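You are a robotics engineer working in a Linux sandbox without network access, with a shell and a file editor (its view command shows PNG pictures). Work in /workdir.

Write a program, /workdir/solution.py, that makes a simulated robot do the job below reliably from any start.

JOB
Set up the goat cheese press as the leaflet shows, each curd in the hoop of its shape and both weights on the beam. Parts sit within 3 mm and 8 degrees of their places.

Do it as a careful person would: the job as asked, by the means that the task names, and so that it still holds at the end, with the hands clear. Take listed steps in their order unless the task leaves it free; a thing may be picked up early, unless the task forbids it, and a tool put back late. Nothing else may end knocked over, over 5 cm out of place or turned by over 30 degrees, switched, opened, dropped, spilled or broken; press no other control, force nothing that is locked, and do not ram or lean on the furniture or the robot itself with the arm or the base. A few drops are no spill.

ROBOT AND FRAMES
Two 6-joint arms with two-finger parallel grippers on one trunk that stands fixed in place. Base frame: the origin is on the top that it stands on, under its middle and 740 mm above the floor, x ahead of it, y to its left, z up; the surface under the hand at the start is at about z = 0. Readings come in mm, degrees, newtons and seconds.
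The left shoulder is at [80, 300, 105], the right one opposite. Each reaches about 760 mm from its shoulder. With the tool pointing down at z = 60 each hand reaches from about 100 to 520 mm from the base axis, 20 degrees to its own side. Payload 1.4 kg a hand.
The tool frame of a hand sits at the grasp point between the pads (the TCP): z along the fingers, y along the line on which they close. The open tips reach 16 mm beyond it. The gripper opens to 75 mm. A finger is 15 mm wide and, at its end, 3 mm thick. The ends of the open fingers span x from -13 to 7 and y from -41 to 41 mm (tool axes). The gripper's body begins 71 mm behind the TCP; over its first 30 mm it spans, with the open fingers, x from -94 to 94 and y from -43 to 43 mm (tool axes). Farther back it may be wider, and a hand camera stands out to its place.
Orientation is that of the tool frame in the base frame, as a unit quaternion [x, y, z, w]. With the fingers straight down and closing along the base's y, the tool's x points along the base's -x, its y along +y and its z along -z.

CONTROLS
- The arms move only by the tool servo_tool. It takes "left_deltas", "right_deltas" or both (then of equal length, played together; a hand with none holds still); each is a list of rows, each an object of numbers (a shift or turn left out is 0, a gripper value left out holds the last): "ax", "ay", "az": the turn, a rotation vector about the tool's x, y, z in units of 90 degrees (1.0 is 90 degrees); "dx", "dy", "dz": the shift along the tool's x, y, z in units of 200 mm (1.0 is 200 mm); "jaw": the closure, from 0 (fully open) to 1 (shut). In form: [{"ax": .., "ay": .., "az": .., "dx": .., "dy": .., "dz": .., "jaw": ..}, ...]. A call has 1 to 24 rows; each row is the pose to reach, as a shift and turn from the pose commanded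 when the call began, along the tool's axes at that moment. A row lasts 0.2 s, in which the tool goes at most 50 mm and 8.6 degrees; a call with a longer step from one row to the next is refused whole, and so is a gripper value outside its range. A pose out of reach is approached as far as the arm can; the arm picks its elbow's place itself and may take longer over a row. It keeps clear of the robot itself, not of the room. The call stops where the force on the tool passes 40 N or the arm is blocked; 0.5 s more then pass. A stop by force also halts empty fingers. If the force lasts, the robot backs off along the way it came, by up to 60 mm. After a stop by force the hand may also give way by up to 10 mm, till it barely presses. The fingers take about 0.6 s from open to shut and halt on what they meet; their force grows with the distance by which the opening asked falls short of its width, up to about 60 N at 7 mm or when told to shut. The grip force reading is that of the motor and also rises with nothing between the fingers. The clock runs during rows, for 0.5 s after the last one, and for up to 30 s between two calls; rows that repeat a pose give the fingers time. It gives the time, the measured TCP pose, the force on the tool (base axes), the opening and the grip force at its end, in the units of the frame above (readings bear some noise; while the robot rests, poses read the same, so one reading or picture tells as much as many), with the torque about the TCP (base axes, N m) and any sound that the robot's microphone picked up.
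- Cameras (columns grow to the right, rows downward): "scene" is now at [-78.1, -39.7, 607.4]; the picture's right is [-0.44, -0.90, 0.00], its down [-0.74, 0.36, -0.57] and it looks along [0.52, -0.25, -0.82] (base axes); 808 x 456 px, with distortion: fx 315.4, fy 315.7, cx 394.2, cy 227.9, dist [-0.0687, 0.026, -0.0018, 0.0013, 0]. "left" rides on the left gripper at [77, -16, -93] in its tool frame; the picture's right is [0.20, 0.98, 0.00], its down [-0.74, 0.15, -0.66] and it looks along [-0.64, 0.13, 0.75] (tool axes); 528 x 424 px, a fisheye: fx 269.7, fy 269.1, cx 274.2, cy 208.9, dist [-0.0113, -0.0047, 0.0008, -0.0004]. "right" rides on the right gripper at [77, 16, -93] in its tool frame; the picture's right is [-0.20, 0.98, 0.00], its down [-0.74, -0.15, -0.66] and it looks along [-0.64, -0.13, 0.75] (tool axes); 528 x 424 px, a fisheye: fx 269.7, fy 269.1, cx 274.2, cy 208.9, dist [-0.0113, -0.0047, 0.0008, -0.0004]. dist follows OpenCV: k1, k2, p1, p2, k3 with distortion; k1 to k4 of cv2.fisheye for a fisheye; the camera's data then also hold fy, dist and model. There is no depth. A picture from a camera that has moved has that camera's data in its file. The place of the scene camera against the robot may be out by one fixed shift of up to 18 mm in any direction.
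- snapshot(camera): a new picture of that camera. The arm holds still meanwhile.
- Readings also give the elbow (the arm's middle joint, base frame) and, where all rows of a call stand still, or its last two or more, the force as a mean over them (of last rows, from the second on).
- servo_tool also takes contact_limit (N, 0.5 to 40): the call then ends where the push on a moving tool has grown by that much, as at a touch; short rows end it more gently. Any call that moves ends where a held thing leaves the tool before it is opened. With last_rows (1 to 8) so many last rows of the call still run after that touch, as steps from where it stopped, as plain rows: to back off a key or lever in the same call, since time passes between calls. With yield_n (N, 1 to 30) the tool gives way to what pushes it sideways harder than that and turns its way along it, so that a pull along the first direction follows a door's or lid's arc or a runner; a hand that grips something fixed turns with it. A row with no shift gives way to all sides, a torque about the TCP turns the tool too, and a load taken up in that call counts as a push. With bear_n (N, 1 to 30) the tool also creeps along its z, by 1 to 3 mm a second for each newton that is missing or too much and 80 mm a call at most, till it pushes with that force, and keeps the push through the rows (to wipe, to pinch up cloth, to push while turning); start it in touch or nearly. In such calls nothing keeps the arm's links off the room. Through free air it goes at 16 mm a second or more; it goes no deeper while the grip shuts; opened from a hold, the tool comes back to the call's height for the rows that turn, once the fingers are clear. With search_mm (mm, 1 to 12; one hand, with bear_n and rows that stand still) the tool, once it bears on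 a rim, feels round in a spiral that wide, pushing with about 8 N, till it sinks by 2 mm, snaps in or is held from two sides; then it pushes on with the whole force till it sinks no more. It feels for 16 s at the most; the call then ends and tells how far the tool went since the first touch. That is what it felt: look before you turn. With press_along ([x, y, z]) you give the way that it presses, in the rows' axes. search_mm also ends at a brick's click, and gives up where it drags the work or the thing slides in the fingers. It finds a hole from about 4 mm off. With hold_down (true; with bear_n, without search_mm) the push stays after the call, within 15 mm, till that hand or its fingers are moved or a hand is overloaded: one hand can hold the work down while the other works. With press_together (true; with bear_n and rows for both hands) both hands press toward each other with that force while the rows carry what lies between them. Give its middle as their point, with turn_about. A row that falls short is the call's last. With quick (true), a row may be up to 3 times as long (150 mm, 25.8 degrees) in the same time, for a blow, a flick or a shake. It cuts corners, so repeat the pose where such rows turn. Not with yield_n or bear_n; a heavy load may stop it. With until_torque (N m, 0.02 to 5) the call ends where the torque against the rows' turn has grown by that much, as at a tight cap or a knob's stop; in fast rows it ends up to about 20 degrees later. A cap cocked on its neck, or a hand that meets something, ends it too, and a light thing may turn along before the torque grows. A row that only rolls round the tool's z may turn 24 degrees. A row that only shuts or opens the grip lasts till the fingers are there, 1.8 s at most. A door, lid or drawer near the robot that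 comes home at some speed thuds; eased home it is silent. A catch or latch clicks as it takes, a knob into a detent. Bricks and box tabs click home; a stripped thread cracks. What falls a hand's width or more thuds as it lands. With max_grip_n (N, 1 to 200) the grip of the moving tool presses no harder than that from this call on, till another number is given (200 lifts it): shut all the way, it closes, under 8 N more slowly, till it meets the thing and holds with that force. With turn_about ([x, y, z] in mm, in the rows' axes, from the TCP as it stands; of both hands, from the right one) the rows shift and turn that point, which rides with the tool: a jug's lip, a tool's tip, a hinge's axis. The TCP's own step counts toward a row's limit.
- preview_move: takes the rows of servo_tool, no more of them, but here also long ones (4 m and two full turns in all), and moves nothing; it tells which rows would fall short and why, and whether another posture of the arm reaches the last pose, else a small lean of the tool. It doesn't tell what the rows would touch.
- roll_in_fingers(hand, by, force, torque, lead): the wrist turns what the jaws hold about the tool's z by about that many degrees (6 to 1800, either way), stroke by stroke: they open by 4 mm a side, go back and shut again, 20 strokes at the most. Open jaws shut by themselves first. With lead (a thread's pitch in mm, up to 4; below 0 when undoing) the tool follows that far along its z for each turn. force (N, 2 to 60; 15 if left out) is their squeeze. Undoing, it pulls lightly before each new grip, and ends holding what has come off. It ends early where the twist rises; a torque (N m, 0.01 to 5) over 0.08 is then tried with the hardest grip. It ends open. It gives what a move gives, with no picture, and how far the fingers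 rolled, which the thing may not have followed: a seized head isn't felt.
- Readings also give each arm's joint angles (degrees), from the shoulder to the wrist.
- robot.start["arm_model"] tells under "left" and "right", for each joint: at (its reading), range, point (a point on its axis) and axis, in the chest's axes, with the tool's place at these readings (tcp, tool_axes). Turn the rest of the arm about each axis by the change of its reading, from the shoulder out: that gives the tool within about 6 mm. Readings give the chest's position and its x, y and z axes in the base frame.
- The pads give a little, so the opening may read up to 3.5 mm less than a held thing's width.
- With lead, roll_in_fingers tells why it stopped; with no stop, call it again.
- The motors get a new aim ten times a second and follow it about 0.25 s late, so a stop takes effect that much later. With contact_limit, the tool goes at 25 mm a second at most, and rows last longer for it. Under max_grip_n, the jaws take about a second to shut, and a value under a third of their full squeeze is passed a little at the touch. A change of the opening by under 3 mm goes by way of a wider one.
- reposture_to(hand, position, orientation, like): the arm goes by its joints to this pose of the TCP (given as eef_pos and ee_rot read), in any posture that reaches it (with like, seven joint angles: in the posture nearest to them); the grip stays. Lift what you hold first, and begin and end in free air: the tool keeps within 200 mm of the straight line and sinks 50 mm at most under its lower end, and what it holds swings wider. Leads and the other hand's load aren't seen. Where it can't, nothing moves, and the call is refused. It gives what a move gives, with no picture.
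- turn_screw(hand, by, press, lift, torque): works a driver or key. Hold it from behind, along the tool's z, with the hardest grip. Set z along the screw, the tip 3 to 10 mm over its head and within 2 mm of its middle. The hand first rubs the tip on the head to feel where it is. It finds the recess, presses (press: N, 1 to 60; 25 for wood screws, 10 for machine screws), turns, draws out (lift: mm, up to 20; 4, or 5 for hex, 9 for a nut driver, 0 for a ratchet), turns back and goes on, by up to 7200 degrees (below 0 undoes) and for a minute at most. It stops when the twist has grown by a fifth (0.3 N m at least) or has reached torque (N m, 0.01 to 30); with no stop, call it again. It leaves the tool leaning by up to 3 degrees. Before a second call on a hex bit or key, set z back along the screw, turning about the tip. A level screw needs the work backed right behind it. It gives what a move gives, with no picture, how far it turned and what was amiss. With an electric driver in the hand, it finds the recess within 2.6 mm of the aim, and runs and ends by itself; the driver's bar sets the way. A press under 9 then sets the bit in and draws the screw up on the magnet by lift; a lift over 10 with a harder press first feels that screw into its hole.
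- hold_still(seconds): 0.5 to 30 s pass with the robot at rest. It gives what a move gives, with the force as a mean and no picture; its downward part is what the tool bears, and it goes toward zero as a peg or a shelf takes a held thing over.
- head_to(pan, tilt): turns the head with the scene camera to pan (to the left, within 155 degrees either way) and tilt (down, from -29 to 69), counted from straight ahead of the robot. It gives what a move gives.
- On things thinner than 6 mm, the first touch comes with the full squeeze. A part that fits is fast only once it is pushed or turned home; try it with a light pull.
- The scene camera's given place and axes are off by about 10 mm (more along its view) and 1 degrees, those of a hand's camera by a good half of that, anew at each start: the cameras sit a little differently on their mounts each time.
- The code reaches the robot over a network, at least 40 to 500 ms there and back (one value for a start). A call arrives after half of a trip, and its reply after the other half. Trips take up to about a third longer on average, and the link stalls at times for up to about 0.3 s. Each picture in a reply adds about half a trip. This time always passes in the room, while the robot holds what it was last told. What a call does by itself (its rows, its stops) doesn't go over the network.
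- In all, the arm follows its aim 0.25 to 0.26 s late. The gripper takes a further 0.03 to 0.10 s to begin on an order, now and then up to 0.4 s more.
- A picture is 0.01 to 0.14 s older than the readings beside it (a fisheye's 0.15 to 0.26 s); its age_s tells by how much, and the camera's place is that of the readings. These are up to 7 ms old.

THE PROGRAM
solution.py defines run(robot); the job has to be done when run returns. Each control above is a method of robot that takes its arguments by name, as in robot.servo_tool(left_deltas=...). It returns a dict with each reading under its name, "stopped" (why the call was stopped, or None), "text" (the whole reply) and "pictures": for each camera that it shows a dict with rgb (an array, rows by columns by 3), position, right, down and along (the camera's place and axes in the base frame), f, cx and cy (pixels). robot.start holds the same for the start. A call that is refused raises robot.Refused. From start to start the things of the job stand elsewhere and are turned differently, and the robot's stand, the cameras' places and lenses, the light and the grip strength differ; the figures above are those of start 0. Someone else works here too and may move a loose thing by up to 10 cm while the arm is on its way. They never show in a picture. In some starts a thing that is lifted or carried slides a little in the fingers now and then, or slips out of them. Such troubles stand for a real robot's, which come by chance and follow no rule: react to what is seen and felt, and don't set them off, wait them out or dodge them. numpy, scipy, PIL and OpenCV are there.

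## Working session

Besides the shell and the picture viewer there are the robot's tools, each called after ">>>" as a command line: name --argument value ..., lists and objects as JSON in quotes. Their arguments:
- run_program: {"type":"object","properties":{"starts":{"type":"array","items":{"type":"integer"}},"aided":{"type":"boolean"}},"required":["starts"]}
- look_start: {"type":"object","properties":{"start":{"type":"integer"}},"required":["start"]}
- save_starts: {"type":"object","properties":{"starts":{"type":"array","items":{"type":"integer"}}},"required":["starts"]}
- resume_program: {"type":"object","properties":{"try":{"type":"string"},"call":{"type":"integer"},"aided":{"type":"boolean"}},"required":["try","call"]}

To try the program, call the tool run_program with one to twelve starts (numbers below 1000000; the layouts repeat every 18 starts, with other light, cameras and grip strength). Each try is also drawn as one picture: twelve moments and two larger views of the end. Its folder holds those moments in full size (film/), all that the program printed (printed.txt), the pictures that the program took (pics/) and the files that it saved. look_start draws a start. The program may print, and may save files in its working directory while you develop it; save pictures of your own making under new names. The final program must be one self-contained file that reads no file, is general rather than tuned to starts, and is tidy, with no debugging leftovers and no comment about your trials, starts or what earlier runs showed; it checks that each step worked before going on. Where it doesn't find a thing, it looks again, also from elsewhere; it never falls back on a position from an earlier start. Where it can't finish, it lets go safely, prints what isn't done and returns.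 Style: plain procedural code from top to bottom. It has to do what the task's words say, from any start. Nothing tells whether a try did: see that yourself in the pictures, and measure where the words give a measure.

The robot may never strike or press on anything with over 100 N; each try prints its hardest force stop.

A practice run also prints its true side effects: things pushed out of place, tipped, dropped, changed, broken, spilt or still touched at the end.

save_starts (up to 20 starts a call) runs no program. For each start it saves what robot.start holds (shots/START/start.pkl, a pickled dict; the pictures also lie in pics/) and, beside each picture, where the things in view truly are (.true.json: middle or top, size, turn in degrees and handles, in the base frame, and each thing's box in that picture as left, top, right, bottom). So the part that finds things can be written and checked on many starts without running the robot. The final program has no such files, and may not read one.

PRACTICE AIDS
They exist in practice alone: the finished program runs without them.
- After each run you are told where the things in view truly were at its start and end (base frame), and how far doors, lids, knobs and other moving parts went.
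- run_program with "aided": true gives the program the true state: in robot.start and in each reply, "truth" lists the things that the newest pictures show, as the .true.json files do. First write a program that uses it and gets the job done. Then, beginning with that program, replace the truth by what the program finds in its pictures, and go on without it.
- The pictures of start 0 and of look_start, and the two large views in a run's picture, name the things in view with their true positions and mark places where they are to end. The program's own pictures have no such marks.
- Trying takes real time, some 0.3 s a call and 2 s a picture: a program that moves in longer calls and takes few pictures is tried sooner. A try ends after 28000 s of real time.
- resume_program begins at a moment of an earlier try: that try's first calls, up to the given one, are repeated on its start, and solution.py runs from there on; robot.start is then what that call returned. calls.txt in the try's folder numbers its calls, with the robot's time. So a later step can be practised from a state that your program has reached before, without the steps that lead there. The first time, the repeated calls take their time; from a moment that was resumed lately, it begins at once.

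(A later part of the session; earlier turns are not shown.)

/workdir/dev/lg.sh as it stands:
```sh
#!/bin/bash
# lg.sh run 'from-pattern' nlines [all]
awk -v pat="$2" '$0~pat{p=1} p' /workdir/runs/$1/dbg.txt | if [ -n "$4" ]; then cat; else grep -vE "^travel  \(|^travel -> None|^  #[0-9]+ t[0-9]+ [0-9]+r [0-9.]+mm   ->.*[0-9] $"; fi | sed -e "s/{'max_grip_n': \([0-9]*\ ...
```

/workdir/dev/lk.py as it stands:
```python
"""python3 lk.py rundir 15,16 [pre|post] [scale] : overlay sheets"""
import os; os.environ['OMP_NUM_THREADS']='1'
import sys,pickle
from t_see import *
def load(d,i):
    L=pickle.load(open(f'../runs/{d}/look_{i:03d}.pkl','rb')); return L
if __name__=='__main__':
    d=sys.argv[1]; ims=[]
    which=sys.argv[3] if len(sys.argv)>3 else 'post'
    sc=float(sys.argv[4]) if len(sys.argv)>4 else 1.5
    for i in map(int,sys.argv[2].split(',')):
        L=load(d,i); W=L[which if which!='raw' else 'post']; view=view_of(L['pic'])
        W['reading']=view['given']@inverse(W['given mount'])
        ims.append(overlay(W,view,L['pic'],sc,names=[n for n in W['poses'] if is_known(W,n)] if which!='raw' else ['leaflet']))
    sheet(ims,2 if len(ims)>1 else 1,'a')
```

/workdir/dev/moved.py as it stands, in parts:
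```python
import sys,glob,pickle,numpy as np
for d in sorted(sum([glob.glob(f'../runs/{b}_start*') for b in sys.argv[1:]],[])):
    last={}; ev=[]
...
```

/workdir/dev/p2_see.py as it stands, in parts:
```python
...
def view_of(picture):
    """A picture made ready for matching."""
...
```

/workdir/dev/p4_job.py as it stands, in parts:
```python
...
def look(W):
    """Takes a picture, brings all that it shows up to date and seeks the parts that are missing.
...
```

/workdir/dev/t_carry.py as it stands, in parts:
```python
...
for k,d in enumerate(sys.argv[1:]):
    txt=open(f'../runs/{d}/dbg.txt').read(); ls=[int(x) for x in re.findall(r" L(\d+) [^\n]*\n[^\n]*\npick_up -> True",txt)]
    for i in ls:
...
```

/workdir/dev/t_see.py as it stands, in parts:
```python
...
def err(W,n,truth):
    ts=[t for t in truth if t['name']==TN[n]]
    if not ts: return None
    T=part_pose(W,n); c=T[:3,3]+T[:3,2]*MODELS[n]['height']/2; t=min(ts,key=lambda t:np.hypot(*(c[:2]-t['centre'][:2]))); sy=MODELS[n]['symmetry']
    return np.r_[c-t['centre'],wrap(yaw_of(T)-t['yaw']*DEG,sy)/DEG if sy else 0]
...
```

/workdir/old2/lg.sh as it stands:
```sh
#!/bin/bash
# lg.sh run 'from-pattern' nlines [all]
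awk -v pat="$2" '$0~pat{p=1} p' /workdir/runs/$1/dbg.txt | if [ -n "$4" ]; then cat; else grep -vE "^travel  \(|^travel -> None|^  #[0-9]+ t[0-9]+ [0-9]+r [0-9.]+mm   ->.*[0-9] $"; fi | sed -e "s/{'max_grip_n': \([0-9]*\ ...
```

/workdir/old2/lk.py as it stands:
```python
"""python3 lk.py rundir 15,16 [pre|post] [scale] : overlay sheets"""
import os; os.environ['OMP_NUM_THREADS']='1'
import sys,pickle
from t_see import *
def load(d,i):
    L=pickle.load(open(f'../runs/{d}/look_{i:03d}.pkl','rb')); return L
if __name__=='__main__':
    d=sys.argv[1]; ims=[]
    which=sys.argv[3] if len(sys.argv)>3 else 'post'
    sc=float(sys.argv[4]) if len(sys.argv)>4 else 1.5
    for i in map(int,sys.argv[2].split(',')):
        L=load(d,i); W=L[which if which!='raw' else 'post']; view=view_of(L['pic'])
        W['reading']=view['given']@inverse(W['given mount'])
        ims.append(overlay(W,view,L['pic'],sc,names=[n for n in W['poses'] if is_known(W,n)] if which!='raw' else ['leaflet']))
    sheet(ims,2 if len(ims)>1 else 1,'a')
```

```bash
cd /workdir/dev; bash lg.sh 022_start111 'line_up square plate' 75 all | cut -c1-165; grep -c "left the tool" ../runs/0{17,18,21,22}_start*/dbg.txt | grep -v ":0"; grep -h "left the tool" ../runs/0{17,18,21}_start*/dbg.txt | cut -c1-110
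```

```text
line_up square plate (call 75, real 369s)
 L21 tra88/1 oc91/1 bas93/0 sh90/3 bea97/0 of99/1 boa100/1 sp96/2   tool [308.2 -352.6 67.8]
    sp vs seat [-0.3 0.9 17.5] [0.5 -0.8] inhand [-0.8 -0.1 24.3] [0.5 0.7 0.6] | truth z [43.0, 59.0] tilt 0 err [2.1 0.5 -0.2 -0.8]
  #77 t162 3r 10.2mm   -> [304.8 -349.6 57.1] F [-0.6 0.1 1.2] op 43.9 26.5 
  #78 t163 2r 1.4mm   -> [306.3 -349.1 56.5] F [-2.1 0.6 -0.5] op 43.9 26.6 
  #79 t164 2r 1.0mm   -> [307.1 -349.7 57.2] F [-0.5 0.2 -0.2] op 43.9 26.3 
  #80 t165 2r 1.4mm   -> [306.3 -349.1 57.1] F [1.4 0.0 0.2] op 43.9 26.4 
 L22 tra87/1 bas93/0 sh92/3 oc92/0 bea100/0 of100/1 boa100/1 sp98/1   tool [308.4 -354.4 56.8]
    sp vs seat [-0.1 -0.7 6.3] [0.8 0.1] inhand [-0.9 -0.1 24.4] [0.7 1.1 0.9] | truth z [32.0, 48.0] tilt 0 err [2.4 -0.2 -0.4 -0.9]
line_up -> True
  #82 t167 2r 3.1mm  cl -> [305.1 -348.3 54.1] F [1.4 0.1 0.2] op 43.9 26.5 
line_up square plate (call 82, real 385s)
 L23 tra86/0 bas95/0 sh92/2 oc90/0 bea97/0 of100/0 boa100/1 sp97/0   tool [307.2 -353.4 54.2]
    sp vs seat [-1.1 0.3 3.7] [0.2 -0.3] inhand [-0.8 -0.2 24.4] [0.8 1.0 1.0] | truth z [29.0, 46.0] tilt 1 err [2.3 -0.2 -0.0 -1.3]
  #84 t168 2r 1.0mm   -> [305.9 -348.2 54.2] F [-1.0 -0.7 -1.1] op 43.9 26.3 
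  #85 t169 2r 0.5mm   -> [306.6 -348.6 54.0] F [-1.1 0.5 -1.6] op 43.9 26.5 
  #86 t170 2r 0.6mm   -> [305.7 -348.2 54.0] F [0.7 -0.5 -1.6] op 43.9 26.4 
  #87 t171 2r 0.3mm   -> [305.8 -348.3 54.0] F [0.8 -1.5 -1.5] op 43.9 26.3 
 L24 tra86/1 bas96/0 sh93/2 oc92/0 bea96/0 of100/1 boa100/0 sp97/0   tool [307.9 -353.9 53.9]
    sp vs seat [-0.4 -0.1 3.4] [0.4 -0.1] inhand [-0.8 -0.2 24.5] [0.9 0.5 1.2] | truth z [29.0, 45.0] tilt 1 err [2.0 0.3 -0.3 -1.1]
line_up -> True
  #89 t173 2r 4.4mm  cl -> [306.4 -348.8 50.8] F [-1.0 0.4 2.6] op 43.9 26.1 
 L25 tra89/1 bas95/0 sh94/2 oc92/0 bea99/0 boa100/0 of100/0 sp97/0   tool [308.7 -353.6 50.7]
    sp vs seat [0.2 0.2 0.3] [0.2 -0.2] inhand [-0.8 -0.2 24.4] [0.8 0.4 1.2] | truth z [26.0, 42.0] tilt 1 err [1.5 -0.3 -0.4 -1.2]
  #91 t175 2r 0.0mm 0.321 g200 -> [305.5 -348.3 50.2] F [0.1 0.0 0.4] op 51.7 4.8 
set_in_seat -> True
  #92 t176 5r 42.3mm   -> [309.5 -348.9 92.7] F [-2.1 0.4 -1.0] op 51.7 4.0 
inspect square plate (call 92, real 408s)
travel  (call 92, real 408s)
  #93 t180 16r 30.9mm   -> [333.7 -333.1 105.7] F [-0.2 0.2 0.9] op 51.7 4.2 
travel -> None
 L26 tra79/1 bas79/2 bea98/1 sh83/1 fw97/1 sp!0/0 rp100/1   tool [334.4 -335.6 105.4]
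    sp vs seat [0.2 0.2 0.0] [0.0 -0.2] | truth z [77.0, 103.0] tilt 11 err [-23.4 -15.3 -56.7 -40.2]
travel  (call 94, real 418s)
  #95 t183 7r 60.6mm   -> [305.8 -349.1 153.8] F [1.2 0.0 -0.6] op 51.7 4.4 
travel -> None
 L27 tra68/2 bas91/1 bea92/0 sh92/0 sf100/1 rf99/1 fw99/2 rp100/1 sp!2/0 oh86/11   tool [305.4 -353.0 155.6]
    sp vs seat [0.1 0.4 0.0] [0.0 -0.2] | truth z [130.0, 150.0] tilt 4 err [2.5 -1.2 -106.7 -40.3]
inspect -> False
 L28 tra!67/1 bas91/0 bea92/0 sh92/0 sf100/0 rf98/1 fw98/1 rp100/1 oh93/1  MISSING {'square plate'} tool [305.4 -353.0 155.7]
put_in_place -> not right in its seat
put_in_place square plate (call 97, real 427s)
travel  (call 97, real 427s)
  #98 t188 12r 91.5mm   -> [238.7 -296.8 190.0] F [0.7 0.9 2.2] op 51.7 4.8 
travel -> None
 L29 tra!65/1 bas88/1 bea71/1 sh90/4 rc88/1 oc91/1 of100/1 rf100/1 rh88/1 boa100/0 lea97/3 sw98/1 op100/0 fw93/0  MISSING {'square plate'} tool [238.0 -302.7 192.4]
travel  (call 99, real 440s)
  #100 t195 23r 58.3mm   -> [246.2 -356.3 190.8] F [0.4 -0.3 1.1] op 51.7 4.4 
travel -> None
 L30 bea100/1 tra90/1 sc84/1 bas70/2 of!62/3 rh82/2 rc91/0 fw98/2 sh71/2 boa97/0 op100/0  MISSING {'square plate'} tool [245.1 -369.0 193.0]
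travel  (call 101, real 455s)
  #102 t201 22r 130.1mm   -> [362.9 -298.4 203.9] F [0.7 0.3 0.6] op 51.7 4.7 
travel -> None
 L31 bea100/5 tra94/1 bas79/1 oc90/1 sh88/3 lea79/5 boa100/0 fw96/0  MISSING {'square plate'} tool [361.8 -301.3 207.0]
travel  (call 103, real 468s)
  #104 t208 23r 130.2mm   -> [255.1 -226.8 191.0] F [0.7 1.0 0.1] op 51.7 4.8 
travel -> None
 L32 tra69/2 rf73/1 bas!25/4 sf100/0 oh94/11 lea100/6 rp100/1  MISSING {'square plate'} tool [249.0 -229.3 195.2]
travel  (call 105, real 480s)
  #106 t213 16r 150.1mm   -> [249.1 -377.0 192.3] F [0.5 0.6 -0.4] op 51.7 4.6 
  #107 t217 16r 131.9mm   -> [159.5 -472.1 193.7] F [-0.6 1.5 -1.2] op 51.7 5.1 
travel -> None
 L33 tra91/1 bea96/1 sh88/3 rh!40/1 bas85/1 oc90/1 rc!55/2 of!6/5 boa!54/3 fw98/1 op100/0  MISSING {'oval follower', 'round hoop', 'square plate'} tool [159.0 -484.7
travel  (call 108, real 498s)
  #109 t222 13r 260.7mm   -> [416.2 -427.4 201.7] F [-2.8 0.9 -1.4] op 51.7 4.5 
travel -> None
 L34 bea96/2 oc92/0 fw!9/0 boa100/1 sh97/0 lea100/10  MISSING {'oval follower', 'round hoop', 'first weight', 'square plate'} tool [417.1 -430.9 205.0]
travel  (call 110, real 508s)
  #111 t226 13r 174.1mm   -> [278.0 -538.4 204.0] F [2.2 -1.2 0.8] op 51.7 4.1 
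travel -> None
 L35 bea99/1 sh96/2 sc87/1 oc!26/4 boa!57/2 rc!42/1 new fw,of,rh MISSING {'oval curd', 'round curd', 'square plate'} tool [280.0 -548.4 205.8]
travel  (call 112, real 520s)
  #113 t232 11r 118.9mm   -> [165.2 -568.3 202.6] F [0.4 0.0 -1.4] op 51.7 4.3 
travel -> None
 L36 bas79/1 rh94/1 sh91/2 bea95/1 sc83/0 boa!44/7 of!40/2 tra94/0 op100/1  MISSING {'round curd', 'oval curd', 'oval follower', 'board', 'square plate'} tool [165.1
../runs/017_start41/dbg.txt:1
../runs/017_start44/dbg.txt:2
../runs/017_start49/dbg.txt:2
../runs/018_start53/dbg.txt:2
../runs/018_start55/dbg.txt:2
../runs/021_start88/dbg.txt:3
../runs/021_start90/dbg.txt:2
../runs/021_start91/dbg.txt:2
../runs/022_start106/dbg.txt:3
../runs/022_start108/dbg.txt:1
../runs/022_start110/dbg.txt:2
../runs/022_start111/dbg.txt:10
  #82 t152 5r 43.5mm   -> [251.6 -351.1 58.9] F [0.7 0.0 0.1] op 51.1 0.1 STOP stopped in row 3 (right hand): 
  #551 t1120 21r 94.4mm   -> [507.1 54.5 115.1] F [-2.1 -3.4 -1.3] op 0.1 41.4 STOP stopped in row 13 (right h
travel -> stopped in row 13 (right hand): the held thing left the tool; the commanded pose is now the measured
  #368 t655 17r 182.6mm   -> [326.2 -122.1 90.3] F [-0.7 -0.2 -0.5] op 0.1 3.5 STOP stopped in row 17 (right h
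travel -> stopped in row 17 (right hand): the held thing left the tool; the commanded pose is now the measured
  #493 t942 22r 193.6mm   -> [382.2 -63.6 86.4] F [-2.6 -1.9 -1.0] op 0.0 41.1 STOP stopped in row 22 (right h
travel -> stopped in row 22 (right hand): the held thing left the tool; the commanded pose is now the measured
  #340 t643 18r 171.3mm   -> [269.4 54.8 56.7] F [0.2 -1.4 -0.9] op 0.0 4.4 STOP stopped in row 8 (right hand)
travel -> stopped in row 8 (right hand): the held thing left the tool; the commanded pose is now the measured 
  #148 t330 5r 42.1mm   -> [311.4 -271.5 54.3] F [0.5 0.6 0.7] op 43.4 0.0 STOP stopped in row 3 (right hand):
  #359 t735 22r 204.7mm   -> [361.1 -570.4 96.8] F [-3.8 3.4 -1.9] op 28.4 0.1 STOP stopped in row 19 (right h
travel -> stopped in row 19 (right hand): the held thing left the tool; the commanded pose is now the measured
  #486 t843 21r 178.0mm   -> [422.5 -91.4 137.7] F [1.0 0.2 -0.6] op 0.0 46.3 STOP stopped in row 21 (right ha
travel -> stopped in row 21 (right hand): the held thing left the tool; the commanded pose is now the measured
  #29 t91 14r 145.8mm   -> [384.1 -152.7 62.7] F [-4.1 -2.6 -0.3] op 0.1 45.4 STOP stopped in row 7 (right han
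travel -> stopped in row 7 (right hand): the held thing left the tool; the commanded pose is now the measured 
```

```bash
cd /workdir/dev; bash lg.sh 022_start111 '#144 ' 32 all | cut -c1-165; echo ......; bash lg.sh 022_start111 'pick_up oval hoop' 26 | cut -c1-165; echo .....; bash lg.sh 022_start111 'set_in_seat beam' 95 | cut -c1-165
```

```text
  #144 t322 11r 214.5mm   -> [189.3 -102.3 195.4] F [0.9 1.6 1.4] op 50.6 0.1 STOP stopped in row 4 (right hand): the held thing left the tool; the commanded pose is
travel -> stopped in row 4 (right hand): the held thing left the tool; the commanded pose is now the measured one
travel  (call 144, real 729s)
  #145 t325 12r 85.3mm   -> [171.4 -20.6 206.1] F [0.5 -1.9 -1.5] op 50.6 0.0 
travel -> None
 L51 tra96/0 bas74/0 bea98/0 oh81/1 fw94/1 sw97/1 rp100/1 sf97/1 lea100/0 new rf,sp MISSING {'oval curd', 'oval follower', 'round curd', 'board'} tool [163.6 -19.6 2
pick_up square plate (call 146, real 738s)
  #147 t329 2r 0.0mm 0.221 g200 -> [170.8 -20.2 206.3] F [0.0 -0.5 0.8] op 58.7 0.2 
travel  (call 147, real 742s)
  #148 t333 13r 59.4mm   -> [181.2 -50.6 155.9] F [-1.8 -2.5 -2.1] op 58.7 0.0 
  #149 t336 13r 97.7mm   -> [185.4 -75.1 62.5] F [-0.2 0.4 1.5] op 58.7 0.0 
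travel -> None
 L52 rf100/0 sw95/1 bas99/1 sp100/2 sf100/0 rp100/1  MISSING {'oval curd', 'oval follower', 'round curd', 'board'} tool [175.6 -75.4 60.9]
close_on square plate (call 150, real 753s)
  #151 t340 5r 31.4mm  cl -> [185.0 -80.8 30.9] F [0.5 -0.2 0.3] op 58.7 0.0 
 L53 rf100/1 sp100/3 sw98/0 bas90/2 rp100/0  MISSING {'oval curd', 'oval follower', 'round curd', 'board'} tool [175.9 -81.5 29.2]
  #153 t343 2r 2.8mm   -> [187.8 -79.4 28.5] F [-0.4 -0.1 0.1] op 58.7 0.0 
  #154 t344 2r 0.8mm   -> [187.4 -78.9 29.3] F [0.1 -0.1 -0.3] op 58.7 0.0 
  #155 t345 2r 0.0mm 0.354 g200 -> [187.4 -78.9 29.2] F [0.6 0.4 0.5] op 48.7 0.0 
  #156 t346 2r 3.1mm   -> [187.7 -79.2 27.7] F [0.0 -0.2 0.1] op 48.7 0.1 
  #157 t347 2r 0.0mm 1.0 g30 -> [187.7 -79.3 27.4] F [0.4 0.3 2.2] op 43.7 26.1 
close_on -> True
  #158 t348 3r 14.3mm   -> [186.9 -77.5 39.4] F [0.8 -0.5 -1.0] op 44.9 0.1 
 L54 rf100/0 sw96/0 sp100/8 bas97/1 rp100/1 sf100/0  MISSING {'oval curd', 'oval follower', 'round curd', 'board'} tool [177.8 -78.2 37.7]
    sp vs seat [-128.3 272.2 -14.3] [0.8 22.9] inhand [-1.2 0.0 26.3]  | truth z [0.0, 15.0] tilt 0 err [-4.2 -3.6 11.0 -0.1]
pick_up -> True
set_in_seat square plate (call 159, real 771s)
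travel  (call 159, real 771s)
  #160 t355 20r 131.5mm   -> [187.0 -77.6 40.8] F [-0.5 0.2 0.7] op 0.0 36.7 STOP stopped in row 1 (right hand): the held thing left the tool; the commanded pose is 
travel -> stopped in row 1 (right hand): the held thing left the tool; the commanded pose is now the measured one
set_in_seat -> False
lose  (call 160, real 784s)
......
pick_up oval hoop (call 357, real 1410s)
  #358 t677 2r 0.0mm 0.213 g200 -> [315.8 -220.8 150.4] F [2.0 -0.6 0.0] op 58.9 0.0 
 L106 oh85/0 sf100/2 rf100/1 bas100/4   tool [225.3 50.4 80.8]
close_on oval hoop (call 361, real 1422s)
  #362 t689 5r 33.1mm  cl -> [234.1 51.6 54.4] F [0.0 0.2 1.0] op 58.9 0.0 
 L107 oh84/1 sf100/1 rf100/0   tool [223.9 52.5 50.8]
  #367 t694 2r 0.0mm 1.0 g20 -> [233.8 50.7 48.0] F [3.3 3.3 2.2] op 44.3 16.1 
close_on -> True
 L108 oh82/0 sf99/1 rf98/0   tool [222.8 50.4 58.2]
    oh vs seat [-85.7 327.5 -18.3] [0.0 -35.2] inhand [0.2 0.2 43.6]  | truth z [14.0, 64.0] tilt 0 err [-6.7 -1.7 1.3 -0.7]
pick_up -> True
set_in_seat oval hoop (call 369, real 1435s)
  #370 t702 21r 234.2mm   -> [154.7 -113.8 70.3] F [-1.9 -2.6 -1.1] op 23.4 0.1 STOP stopped in row 12 (right hand): the held thing left the tool; the commanded pose
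travel -> stopped in row 12 (right hand): the held thing left the tool; the commanded pose is now the measured one
set_in_seat -> False
lose  (call 370, real 1446s)
  #371 t703 2r 0.0mm 0.276 g200 -> [154.9 -113.3 70.4] F [-1.2 -0.4 0.7] op 54.3 0.0 
lose -> None
 L109 tra95/1 bas78/6 rh96/1 rf100/1 sf100/0 op100/0  MISSING {'oval hoop'} tool [148.4 -113.7 110.5]
put_in_place -> slipped out of the fingers
put_in_place oval hoop (call 373, real 1451s)
 L110 tra90/1 bas84/4 rh90/1 rf100/1 sw97/1 sf99/0 lea100/0 bea96/1 sh85/1 fw96/1 op100/0 new oh  tool [157.0 -115.0 196.0]
pick_up oval hoop (call 375, real 1459s)
  #376 t711 2r 0.0mm 0.213 g200 -> [165.0 -115.4 194.9] F [0.0 0.5 0.6] op 59.1 0.0 
 L111 oh88/0 bas88/4 sf100/0 tra72/1 rf100/0   tool [191.7 -22.1 82.3]
close_on oval hoop (call 378, real 1466s)
.....
set_in_seat beam (call 623, real 2180s)
line_up beam (call 627, real 2226s)
 L176 bea92/0 bas98/0 tra87/7 sw100/0 lea100/0   tool [306.2 -275.9 185.0]
    bea vs seat [-0.3 1.7 54.4] [2.9 -0.2] inhand [0.4 -0.0 19.9] [-0.1 -0.0 -0.0] | truth z [164.0, 207.0] tilt 3 err [-0.3 -0.4 0.8 -0.2]
 L177 bea93/0 tra78/16 bas+100/26 sw98/1 lea98/5   tool [306.7 -276.2 176.3]
    bea vs seat [1.8 -1.1 45.5] [0.9 -0.1] inhand [0.4 -0.0 20.0] [-0.1 -0.0 -0.0] | truth z [154.0, 196.0] tilt 1 err [0.5 -2.1 2.0 -0.1]
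 L178 bea92/0 bas100/1 tra79/4 sw98/1 lea98/2   tool [305.6 -274.6 175.6]
    bea vs seat [0.2 0.1 44.8] [0.7 -0.1] inhand [0.3 -0.0 20.0] [-0.1 -0.0 -0.0] | truth z [154.0, 195.0] tilt 1 err [0.0 -1.9 1.3 -0.1]
line_up -> True
  #639 t1150 11r 45.8mm  cl -> [308.9 -270.5 168.6] F [-2.8 -0.5 0.6] op 47.4 55.2 STOP touch r4
 L179 bea91/2 bas98/0 tra86/13 sw98/1 lea98/1   tool [305.3 -274.9 172.8]
    bea vs seat [-0.8 0.2 42.0] [0.7 0.1] inhand [0.3 -0.1 20.1] [-0.0 0.0 -0.0] | truth z [152.0, 192.0] tilt 1 err [1.0 -3.0 1.5 0.1]
line_up beam (call 641, real 2257s)
 L180 bea94/0 bas95/2 tra79/7 sw100/1 lea98/1   tool [305.7 -275.3 178.0]
    bea vs seat [-0.0 -0.9 47.1] [1.2 -0.1] inhand [0.3 -0.1 20.1] [0.0 0.2 -0.0] | truth z [155.0, 197.0] tilt 1 err [0.6 -2.9 2.6 -0.1]
 L181 bea91/0 tra74/3 bas95/0 sw95/1 lea98/1   tool [306.3 -273.8 175.5]
    bea vs seat [0.4 0.6 44.5] [0.6 -0.0] inhand [0.3 -0.1 20.2] [0.1 0.2 -0.1] | truth z [154.0, 195.0] tilt 1 err [0.2 -3.5 2.0 -0.0]
line_up -> True
  #646 t1156 11r 45.5mm  cl -> [310.2 -270.0 168.5] F [-2.6 0.1 0.2] op 47.4 54.8 STOP touch r4
 L182 bea94/0 bas93/0 tra81/3 sw98/0 lea98/1   tool [305.8 -273.9 173.5]
    bea vs seat [-0.1 0.6 42.5] [0.8 0.0] inhand [0.3 -0.1 20.2] [0.1 0.2 -0.1] | truth z [152.0, 192.0] tilt 1 err [0.7 -3.5 2.0 0.0]
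line_up beam (call 648, real 2273s)
 L183 bea91/0 bas96/0 tra81/10 sw100/1 lea98/0   tool [306.1 -274.1 177.9]
    bea vs seat [0.4 0.3 47.1] [1.1 -0.1] inhand [0.3 -0.1 20.1] [0.0 0.2 -0.0] | truth z [156.0, 197.0] tilt 1 err [1.1 -2.7 1.6 -0.1]
 L184 bea92/0 tra!67/8 bas98/1 sw95/0 lea98/1   tool [305.9 -273.7 175.2]
    bea vs seat [0.0 0.6 44.3] [0.5 -0.0] inhand [0.3 -0.1 20.1] [0.0 0.2 -0.0] | truth z [153.0, 194.0] tilt 1 err [0.9 -3.4 1.8 -0.0]
line_up -> True
  #653 t1163 11r 45.3mm  cl -> [310.4 -269.9 168.6] F [-1.7 -0.2 0.3] op 47.4 54.6 STOP touch r4
 L185 bea82/2 tra72/5 sw98/0 bas98/5 lea98/1   tool [306.8 -274.2 173.0]
    bea vs seat [0.7 0.4 42.2] [0.4 0.1] inhand [0.3 -0.1 20.1] [0.0 0.3 -0.0] | truth z [152.0, 192.0] tilt 0 err [1.6 -3.7 1.7 0.1]
set_in_seat -> False
set_aside beam (call 655, real 2290s)
 L186 bea99/13 bas90/7 tra93/6   tool [198.0 -400.1 34.6]
    bea vs seat [-108.4 -126.1 -96.1] [0.2 0.7] inhand [0.3 -0.1 20.0] [0.0 0.4 -0.1] | truth z [14.0, 56.0] tilt 0 err [2.6 -2.1 0.4 -0.3]
  #662 t1199 5r 15.3mm  cl -> [195.5 -386.7 19.2] F [0.0 1.8 -1.4] op 47.4 55.1 
  #663 t1200 2r 0.0mm 0.154 g200 -> [196.1 -386.2 19.0] F [0.2 -0.9 -0.8] op 63.9 0.0 
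set_aside -> None
 L187 bea99/1 bas86/3 tra93/1 sh96/2   tool [195.1 -395.7 61.2]
put_in_place -> put down to be taken anew
put_in_place beam (call 665, real 2343s)
pick_up beam (call 665, real 2343s)
 L188 bea99/1 bas86/3 tra95/1 sh92/1   tool [198.3 -405.4 55.5]
close_on beam (call 667, real 2346s)
  #668 t1207 5r 33.7mm  cl -> [195.7 -388.4 23.5] F [0.2 0.1 0.8] op 63.9 0.1 
 L189 bea97/1 bas87/3 tra85/0   tool [195.8 -402.6 22.6]
  #673 t1212 2r 0.0mm 1.0 g200 -> [195.4 -388.3 19.8] F [-0.2 0.3 0.2] op 47.3 54.8 
close_on -> True
 L190 bas88/1 bea93/0 tra88/1   tool [197.2 -405.3 30.2]
    bea vs seat [-109.4 -128.4 -99.7] [0.5 0.6] inhand [-0.5 -0.1 19.1]  | truth z [11.0, 53.0] tilt 0 err [2.7 -2.4 -0.2 -0.4]
pick_up -> True
set_in_seat beam (call 675, real 2357s)
  #676 t1222 18r 92.9mm   -> [196.2 -389.6 77.1] F [-1.8 1.4 -0.6] op 0.1 40.2 STOP stopped in row 8 (right hand): the held thing left the tool; the commanded pose i
travel -> stopped in row 8 (right hand): the held thing left the tool; the commanded pose is now the measured one
set_in_seat -> False
lose  (call 676, real 2376s)
  #677 t1224 2r 0.0mm 0.236 g200 -> [196.4 -389.9 77.6] F [0.8 1.4 0.1] op 56.9 0.1 
lose -> None
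 L191 bas83/2 sh86/2 tra91/1 sf95/1 boa100/0 new bea  tool [192.4 -403.6 121.3]
inspect square follower (call 679, real 2383s)
 L192 bas96/3 tra77/3 bea98/1 oh89/5 rh93/2 rf93/3 of93/2 boa100/2 sf90/4 sh100/5   tool [276.9 -367.3 174.7]
SEATED? square follower est True [1.0 0.1 0.4 0.0] true True [1.0 0.8 0.0 0.0 1.0]
inspect -> True
inspect round follower (call 681, real 2390s)
 L193 bas96/2 tra+65/4 bea99/1 oh76/5 rf92/7 of77/4 rh100/2 sh95/3 fw97/1 sf96/1   tool [296.8 -228.2 173.0]
SEATED? round follower est True [0.6 -0.0 0.3 0.0] true True [0.9 0.3 0.0 0.0 0.0]
inspect -> True
inspect oval follower (call 683, real 2395s)
 L194 tra78/4 bas97/6 bea97/1 rh91/9 sh77/2 rf97/1 of84/5 oh100/3 sf95/1 boa100/2   tool [285.2 -298.1 177.8]
SEATED? oval follower est True [0.5 0.1 0.3 -0.2] true True [1.0 0.1 0.0 0.0 0.0]
inspect -> True
put_in_place -> slipped out of the fingers
put_in_place beam (call 685, real 2399s)
pick_up beam (call 685, real 2400s)
  #686 t1242 2r 0.0mm 0.146 g200 -> [287.5 -286.8 176.8] F [0.4 0.6 0.2] op 64.0 0.1 
 L195 bea99/2 bas86/1 tra69/3 sh90/0   tool [194.8 -404.4 58.7]
close_on beam (call 688, real 2406s)
  #690 t1249 5r 32.9mm  cl -> [196.4 -390.3 20.4] F [-0.6 0.4 0.8] op 64.0 0.1 
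 L196 bea95/3 bas85/3 tra+53/6   tool [196.6 -404.2 20.2]
  #696 t1255 2r 0.0mm 1.0 g200 -> [197.1 -392.1 19.3] F [0.4 -0.4 -0.4] op 47.6 55.0 
close_on -> True
 L197 bea95/1 bas90/0 tra88/1   tool [198.8 -406.7 33.3]
    bea vs seat [-108.2 -129.9 -96.7] [0.3 3.2] inhand [0.9 0.0 19.1]  | truth z [14.0, 55.0] tilt 0 err [2.8 -1.9 0.8 0.2]
pick_up -> True
set_in_seat beam (call 698, real 2419s)
line_up beam (call 700, real 2446s)
 L198 bea97/0 fw98/1 bas100/0 boa97/0   tool [304.1 -278.5 181.9]
    bea vs seat [-1.6 -1.8 52.2] [3.9 -0.2] inhand [0.9 0.1 18.9] [-0.3 0.2 0.0] | truth z [161.0, 205.0] tilt 4 err [0.1 0.3 0.7 -0.2]
 L199 bea98/1 fw98/1 tra71/6 bas87/4   tool [305.6 -276.3 173.7]
    bea vs seat [-0.8 0.6 43.8] [1.9 -0.0] inhand [0.9 0.1 19.0] [-0.1 0.1 0.0] | truth z [153.0, 197.0] tilt 2 err [0.5 -0.5 0.3 -0.0]
 L200 bea99/1 fw98/1 tra85/6 bas95/1   tool [305.3 -276.8 173.8]
    bea vs seat [-1.1 -0.0 43.8] [1.8 -0.0] inhand [0.8 0.0 19.2] [0.0 0.0 -0.0] | truth z [154.0, 196.0] tilt 2 err [0.3 -0.0 0.3 -0.0]
 L201 bea98/1 fw98/0 tra83/5 bas97/1   tool [305.4 -276.6 173.8]
    bea vs seat [-1.0 0.2 43.7] [1.8 -0.1] inhand [0.8 -0.0 19.2] [0.1 -0.0 -0.0] | truth z [154.0, 196.0] tilt 2 err [-0.7 0.2 0.2 -0.1]
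 L202 bea98/0 fw98/0 tra71/5 bas82/1   tool [304.9 -276.8 173.3]
    bea vs seat [-1.6 -0.0 43.3] [1.7 -0.0] inhand [0.8 -0.0 19.2] [0.1 -0.0 -0.0] | truth z [153.0, 196.0] tilt 2 err [-0.2 -0.0 -0.2 -0.0]
```

```bash
cd /workdir/dev; export OMP_NUM_THREADS=1; python3 lk.py 022_start111 176,177,182,200 post 1.5; cat t_replay.py
```

```text
from t_plan import *
import p4_job as J
from PIL import Image
def pic(f):
    p=json.load(open(f)); p['rgb']=np.array(Image.open(f[:-4]+'png').convert('RGB')); return p
fs=sorted(glob.glob('../runs/015_start32/pics/*_right.json'))
s=pickle.load(open('../shots/32/start.pkl','rb')); W=fresh(s); W['tray votes']=0.
class R:
    def snapshot(s,camera): return {'pictures':{'right':pic(s.f)}}
W['robot']=R(); W['robot'].f=fs[1]; W['mount'],sup=fit_mount(W,J.take_view(W)); print(sup)
for f in fs[2:6]:
    W['robot'].f=f; print(f[-14:],len(J.look(W)),[n for n in NAMES if not is_known(W,n)])
print(W['cal'][:6]/DEG,W['cal'][10:13])
for n in ('base','first weight','second weight','leaflet'): print(n,W['poses'][n][:3,3].round(1),yaw_of(W['poses'][n])/DEG)
pickle.dump({k:v for k,v in W.items() if k!='robot'},open('w32.pkl','wb'))
ims=[]
for f in fs[2:6]:
    p=pic(f); v=view_of(p); V={**W,'reading':v['given']@inverse(W['given mount'])}
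    ims.append(overlay(V,v,p,1.2,['leaflet']))
sheet(ims,2,'a')
```

View /workdir/v/a.png

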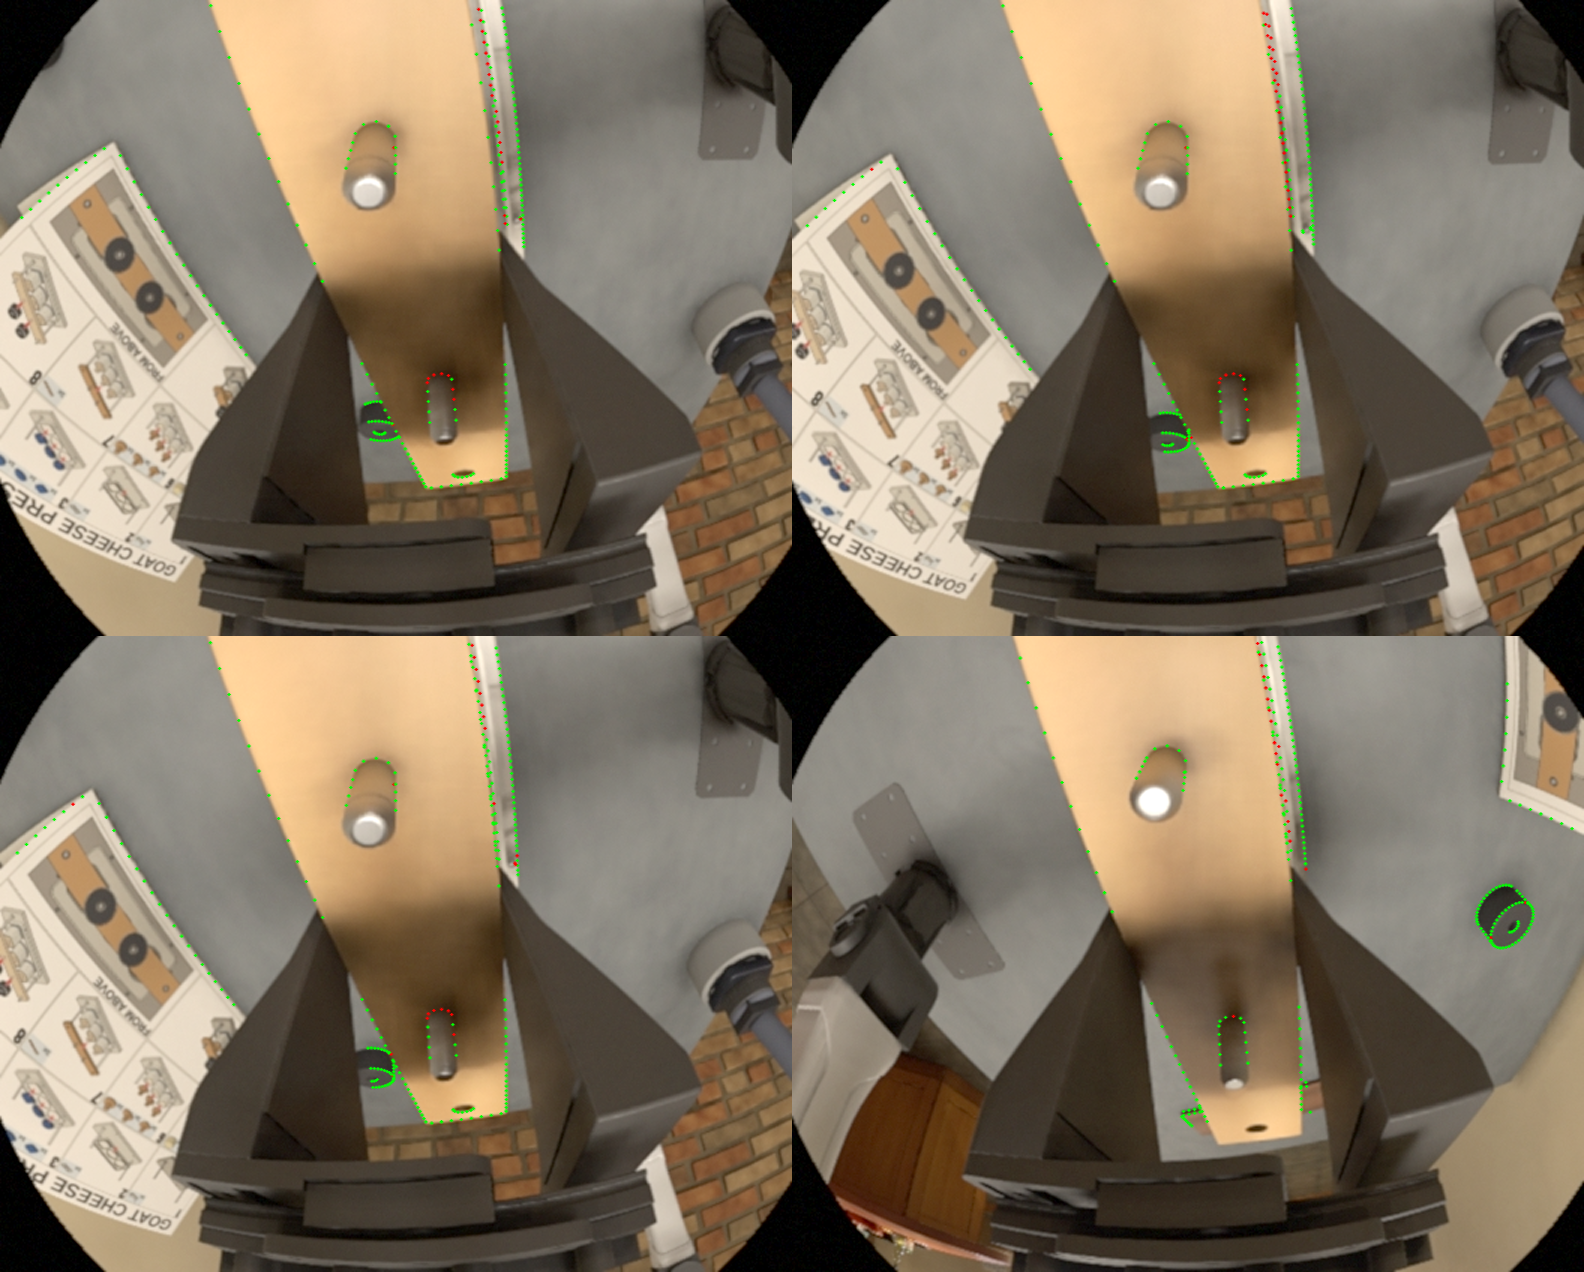

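```bash
cd /workdir/dev; export OMP_NUM_THREADS=1; cat > t_beam.py <<'E'
from lk import *
import p4_job as J,p2_see as S,glob,re,multiprocessing as mp
from p4_job import *
_anew,_mp=J.match_anew,S.match_part
class R:
    def snapshot(s,camera): return {'pictures':{'right':s.pic}}
def job(d):
    txt=open(f'../runs/{d}/dbg.txt').read()
    if 'line_up beam' not in txt: return None
    blk=txt[txt.index('line_up beam'):]; blk=blk[:blk.index('line_up ->')]
    ls=[int(x) for x in re.findall(r" L(\d+) ",blk)]; Ls=[load(d,i) for i in ls]; out=[]; info=''
    for var in 'ABCD':
        J.match_anew=_anew if var=='A' else lambda W,v,n,m:(n==W['held'] or m['share']>0.3) and _anew(W,v,n,m)
        def mpart(W,v,n,w=None):
            if n=='tray' and var=='C': return None
            m=_mp(W,v,n,w)
            return None if m and var=='D' and n!='base' and n!=W['held'] and m['share']<0.25 else m
        S.match_part=mpart
        W=pickle.loads(pickle.dumps(Ls[0]['pre'])); W['robot']=R()
        if var=='A':
            v=view_of(Ls[0]['pic']); info=' '.join(f"{n[:3]} {m['share']:.2f}/{m['count']}" for n in ('base','tray') for m in [_mp(W,v,n)] if m)
        for L in Ls: W['robot'].pic=L['pic']; J.look(W)
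        e,b=err(W,'beam',Ls[-1]['truth']),err(W,'base',Ls[-1]['truth'])
        out.append(np.full(4,np.nan) if e is None or b is None else e-b)
    return d,len(ls),np.array(out),info
if __name__=='__main__':
    runs=[p.split('/')[-1] for b in ('017','018','021','022') for p in sorted(glob.glob(f'../runs/{b}_start*'))]
    with mp.Pool(4) as p: Rs=[r for r in p.map(job,runs,1) if r]
    np.set_printoptions(precision=1,suppress=True,linewidth=200)
    for d,n,o,info in Rs:
        if np.nanmax(np.hypot(*o[:,:2].T),initial=0)>1.3: print(d,n,info,*o[:,:2])
    A=np.array([r[2] for r in Rs]); print(np.isnan(A[:,0,0]).sum(),len(A)); np.set_printoptions(precision=2)
    print('mean',np.nanmean(A,0)); print('sd',np.nanstd(A,0)); print([r[3] for r in Rs[::4]])
E
time python3 t_beam.py
```

```text
018_start52 4 bas 0.16/49 tra 0.13/50 [0.8 1. ] [0.8 1. ] [0.  1.5] [0.  1.5]
022_start102 2 bas 0.21/64 tra 0.19/75 [1. 0.] [1. 0.] [0.7 1.3] [0.7 1.3]
022_start111 3 bas 0.15/47 tra 0.12/45 [-0.7  0.5] [-1.1  0.6] [-0.6  0.6] [-0.6  1.3]
0 47
mean [[ 0.24  0.16  0.54 -0.11]
 [ 0.22  0.17  0.55 -0.11]
 [ 0.07  0.35  0.38 -0.17]
 [ 0.07  0.38  0.37 -0.17]]
sd [[0.49 0.42 0.48 0.31]
 [0.51 0.42 0.47 0.31]
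 [0.39 0.46 0.32 0.31]
 [0.39 0.47 0.33 0.31]]
['bas 0.17/52 tra 0.13/49', 'bas 0.20/60 tra 0.17/65', 'bas 0.20/62 tra 0.16/63', 'bas 0.16/49 tra 0.13/50', 'bas 0.20/62 tra 0.14/55', 'bas 0.16/50 tra 0.13/51', 'bas 0.17/51 tra 0.14/53', 'bas 0.17/53 tra 0.14/52', 'bas 0.20/62 tra 0.21/88', 'bas 0.18/54 tra 0.14/55', 'tra 0.08/23', 'bas 0.18/55 tra 0.21/86']
real	1m56.248s
user	3m31.568s
sys	0m1.561s
```

```bash
cd /workdir/dev; export OMP_NUM_THREADS=1; cat > t_beam2.py <<'E'
from t_beam import *
from t_beam import _anew,_mp
np.set_printoptions(precision=1,suppress=True,linewidth=200)
d='022_start111'; Ls=[load(d,i) for i in range(177,186)]
for var in 'ABCD':
    J.match_anew=_anew if var=='A' else lambda W,v,n,m:(n==W['held'] or m['share']>0.3) and _anew(W,v,n,m)
    def mpart(W,v,n,w=None):
        if n=='tray' and var=='C': return None
        m=_mp(W,v,n,w)
        return None if m and var=='D' and n!='base' and n!=W['held'] and m['share']<0.25 else m
    S.match_part=mpart
    W=pickle.loads(pickle.dumps(Ls[0]['pre'])); W['robot']=R(); o=[]
    for L in Ls:
        W['robot'].pic=L['pic']; s=J.look(W); o.append((err(W,'beam',L['truth'])-err(W,'base',L['truth']))[:2])
    print(var,*o,s)
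E
python3 t_beam2.py; python3 - <<'E'
import re,glob,collections
c=collections.Counter(); n=collections.Counter()
for f in glob.glob('/workdir/runs/02[12]_start*/dbg.txt')+glob.glob('/workdir/runs/01[78]_start*/dbg.txt'):
    for m in re.finditer(r" ([a-z]{2,3})([+!]?)\d+/\d+",open(f).read()): c[m[1],m[2]]+=1
for k in sorted({k[0] for k in c}): print(k,c[k,''],c[k,'+'],c[k,'!'],end=' | ')
E
```

```text
A [ 0.5 -2.1] [ 0.  -1.7] [ 0.6 -2.7] [ 0.3 -3.1] [-0.1 -3.6] [ 0.6 -4. ] [ 0.8 -2.9] [ 0.7 -3.5] [ 1.1 -3.5] {'beam', 'base', 'leaflet', 'second weight', 'tray'}
B [-1.8  0.4] [-1.5  1.1] [-0.5  0. ] [-0.9  0.5] [-1.2 -0.1] [-0.6 -0.6] [-0.5  0.2] [-0.1 -0.4] [ 0.1 -0.5] {'beam', 'base', 'leaflet', 'second weight', 'tray'}
C [-0.1 -0.2] [-0.6  0.6] [-0.4 -0.4] [-0.3  0.1] [-0.8 -0.4] [-0.  -0.9] [ 0.3 -0.2] [ 0.1 -0.7] [ 0.1 -0.7] {'beam', 'leaflet', 'base', 'second weight'}
D [-0.1 -0. ] [-0.6  1.2] [-0.3  0.1] [-0.3  0.8] [-0.7  0.5] [-0.  -0.3] [0.2 0.2] [ 0.  -0.2] [ 0.1 -0.2] {'beam', 'base', 'second weight'}
bas 5229 15 18 | bea 4871 10 1 | boa 2959 5 25 | fw 2611 1 4 | lea 2330 2 100 | oc 1692 47 40 | of 2126 8 34 | oh 2511 23 332 | op 1173 4 22 | rc 1426 25 15 | rf 1908 11 24 | rh 2706 26 327 | rp 1225 2 24 | sc 1052 19 16 | sf 1666 10 8 | sh 3348 22 87 | sp 1194 6 16 | sw 2348 8 7 | tra 4834 71 162 | 
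```

```bash
cd /workdir/dev; for d in ../runs/0{17,18,21,22}_start*; do awk '/^line_up beam/{p=1} p&&/^ L/{print FILENAME, $0} /^line_up ->/{if(p)exit}' $d/dbg.txt | grep -v " bas[+0-9]" | cut -c9-110; done; echo; grep -c "fell short" ../runs/0{17,18,21,22}_start*/dbg.txt | tr '\n' ' ' | sed 's/..\/runs\///g; s/_start//g; s/\/dbg.txt//g'; grep -h -B3 -A3 "SEATED? second weight est False" ../runs/022_start100/dbg.txt | cut -c1-170; sed -n 1,80p p1_geom.py | head -5; grep -n "def joints_for" -A32 p1_geom.py; grep -n "def joints_to_read" -A22 p1_geom.py
```

```text
022_start107/dbg.txt  L119 bea91/0 sw99/1 boa100/0   play [-0.3 -0.1 -0.1] tool [208.8 -314.4 185.5]

01732:3 01741:3 01742:0 01743:1 01744:2 01745:0 01746:1 01747:0 01748:0 01749:0 01750:0 01751:3 01852:1 01853:0 01854:3 01855:3 01856:0 01857:0 01858:2 01859:3 01860:3 01861:0 01862:0 01863:0 02188:4 02189:0 02190:0 02191:5 02192:2 02193:3 02194:2 02195:3 02196:5 02197:5 02198:1 02199:0 022100:1 022101:0 022102:0 022103:0 022104:2 022105:3 022106:2 022107:3 022108:0 022109:3 022110:2 022111:3 travel -> fell short
 L149 bea92/2 boa100/0 fw99/1 sw+37/14 lea99/2 sh78/6 tra79/4 bas90/1   play [-0.6 0.6 -0.6] tool [263.8 -315.2 230.9]
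    sw vs seat [1.9 -0.1 -0.4] [3.8 0.0] | truth z [127.0, 158.0] tilt 0 err [4.0 -0.1 0.1 -2.2]
SEATED? second weight est False [1.9 -0.4 3.8 0.0] true True [1.0 1.6 0.0 0.0 0.0]
inspect -> False
 L150 bea96/0 boa100/0 fw99/0 sw88/0 lea99/1 sh76/3 tra84/2 bas90/0   play [-0.6 0.7 -0.6] tool [263.9 -315.1 230.9]
put_in_place -> not right in its seat
"""Sets up the goat cheese press with the right arm.

The hand's readings are off by millimetres and degrees, so every picture of the hand camera is
matched against edge models of the parts. One Kalman filter holds the arm's calibration, the
poses of the parts and the pose of the part in the fingers. Lengths are in mm, angles in radians.
361:def joints_for(arm, T):
362-    """Joint angles of tool poses, and how far they keep from their ends (below 0: out of reach)."""
363-    x, z = T[..., :3, 0], T[..., :3, 2]
364-    wrist = T[..., :3, 3] - T[..., :3, :3] @ arm['tool'] - arm['foot']
365-    q1 = np.arctan2(wrist[..., 1], wrist[..., 0])
366-    out = np.stack([np.cos(q1), np.sin(q1), 0 * q1], -1)
367-    across = np.cross(UP, out)
368-    q5 = np.arccos(np.clip((z * across).sum(-1), -1, 1))
369-    pitch = np.arctan2((z * out).sum(-1), z[..., 2]) % (2 * np.pi)
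370-    x0 = out * np.cos(pitch)[..., None] - UP * np.sin(pitch)[..., None]
371-    q6 = np.arctan2((x * np.cross(z, x0)).sum(-1), (x * x0).sum(-1))
372-    r = (wrist * out).sum(-1) - arm['link'] * np.sin(pitch) - arm['shoulder'][0]
373-    h = wrist[..., 2] - arm['link'] * np.cos(pitch) - arm['shoulder'][1]
374-    a, b = arm['upper'], arm['fore']
375-    bend = np.arccos(np.clip((r * r + h * h - a * a - b * b) / (2 * a * b), -1, 1))
376-    q2 = np.arctan2(r, h) - np.arctan2(b * np.sin(bend), a + b * np.cos(bend))
377-    q3 = bend - arm['crook']
378-    q = np.stack([q1, q2, q3, pitch - q2 - q3, q5, q6], -1)
379-    room = np.minimum(q - arm['ranges'][:, 0], arm['ranges'][:, 1] - q).min(-1)
380-    return q, np.minimum(room, (bend - 12 * DEG) / 2)
381-
382-
383-def joint_errors(W, q, cal):
384-    """What the joints truly stand at, less their readings: fixed offsets and sag under weight."""
385-    T, places = forward(W['arm'], q)
386-    shoulder, elbow, joint, wrist = np.moveaxis(places, -2, 0)
387-    tcp = T[..., :3, 3]
388-    weights = [((shoulder + elbow) / 2, 1.2), ((elbow + joint) / 2, 1.0), (joint, 0.5),
389-               ((wrist + tcp) / 2, 0.9), (tcp, W['load'])]
390-    across = np.stack([-np.sin(q[..., 0]), np.cos(q[..., 0]), 0 * q[..., 0]], -1)
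391-    swing = np.cross(across, unit(wrist - joint))
392-    errors = cal[..., :6] + 0 * q
393-    for i, (at, axis, first) in enumerate([(shoulder, across, 0), (elbow, across, 1), (joint, across, 3),
413:def joints_to_read(W, T):
414-    """The joint readings at which the tool truly has the pose T, and their room."""
415-    cal = W['cal']
416-    true = joints_for(W['arm'], inverse(nudge(cal[10:16])) @ T @ inverse(nudge(cal[16:22]) @ nudge(W['play'])))[0]
417-    q = true - joint_errors(W, true - cal[:6], cal)
418-    ranges = W['arm']['ranges']
419-    bend = np.minimum(q[..., 2], true[..., 2]) + W['arm']['crook']
420-    return q, np.minimum(np.minimum(q - ranges[:, 0], ranges[:, 1] - q).min(-1), (bend - 12 * DEG) / 2)
421-
422-
423-def tool_pose(W):
424-    return calibrated(W, W['reading'], W['cal']) @ nudge(W['play'])
425-
426-
427-def part_pose(W, name):
428-    """The pose of a part in the room; that of a held part is kept in the tool frame."""
429-    return tool_pose(W) @ W['poses'][name] if name == W['held'] else W['poses'][name]
```

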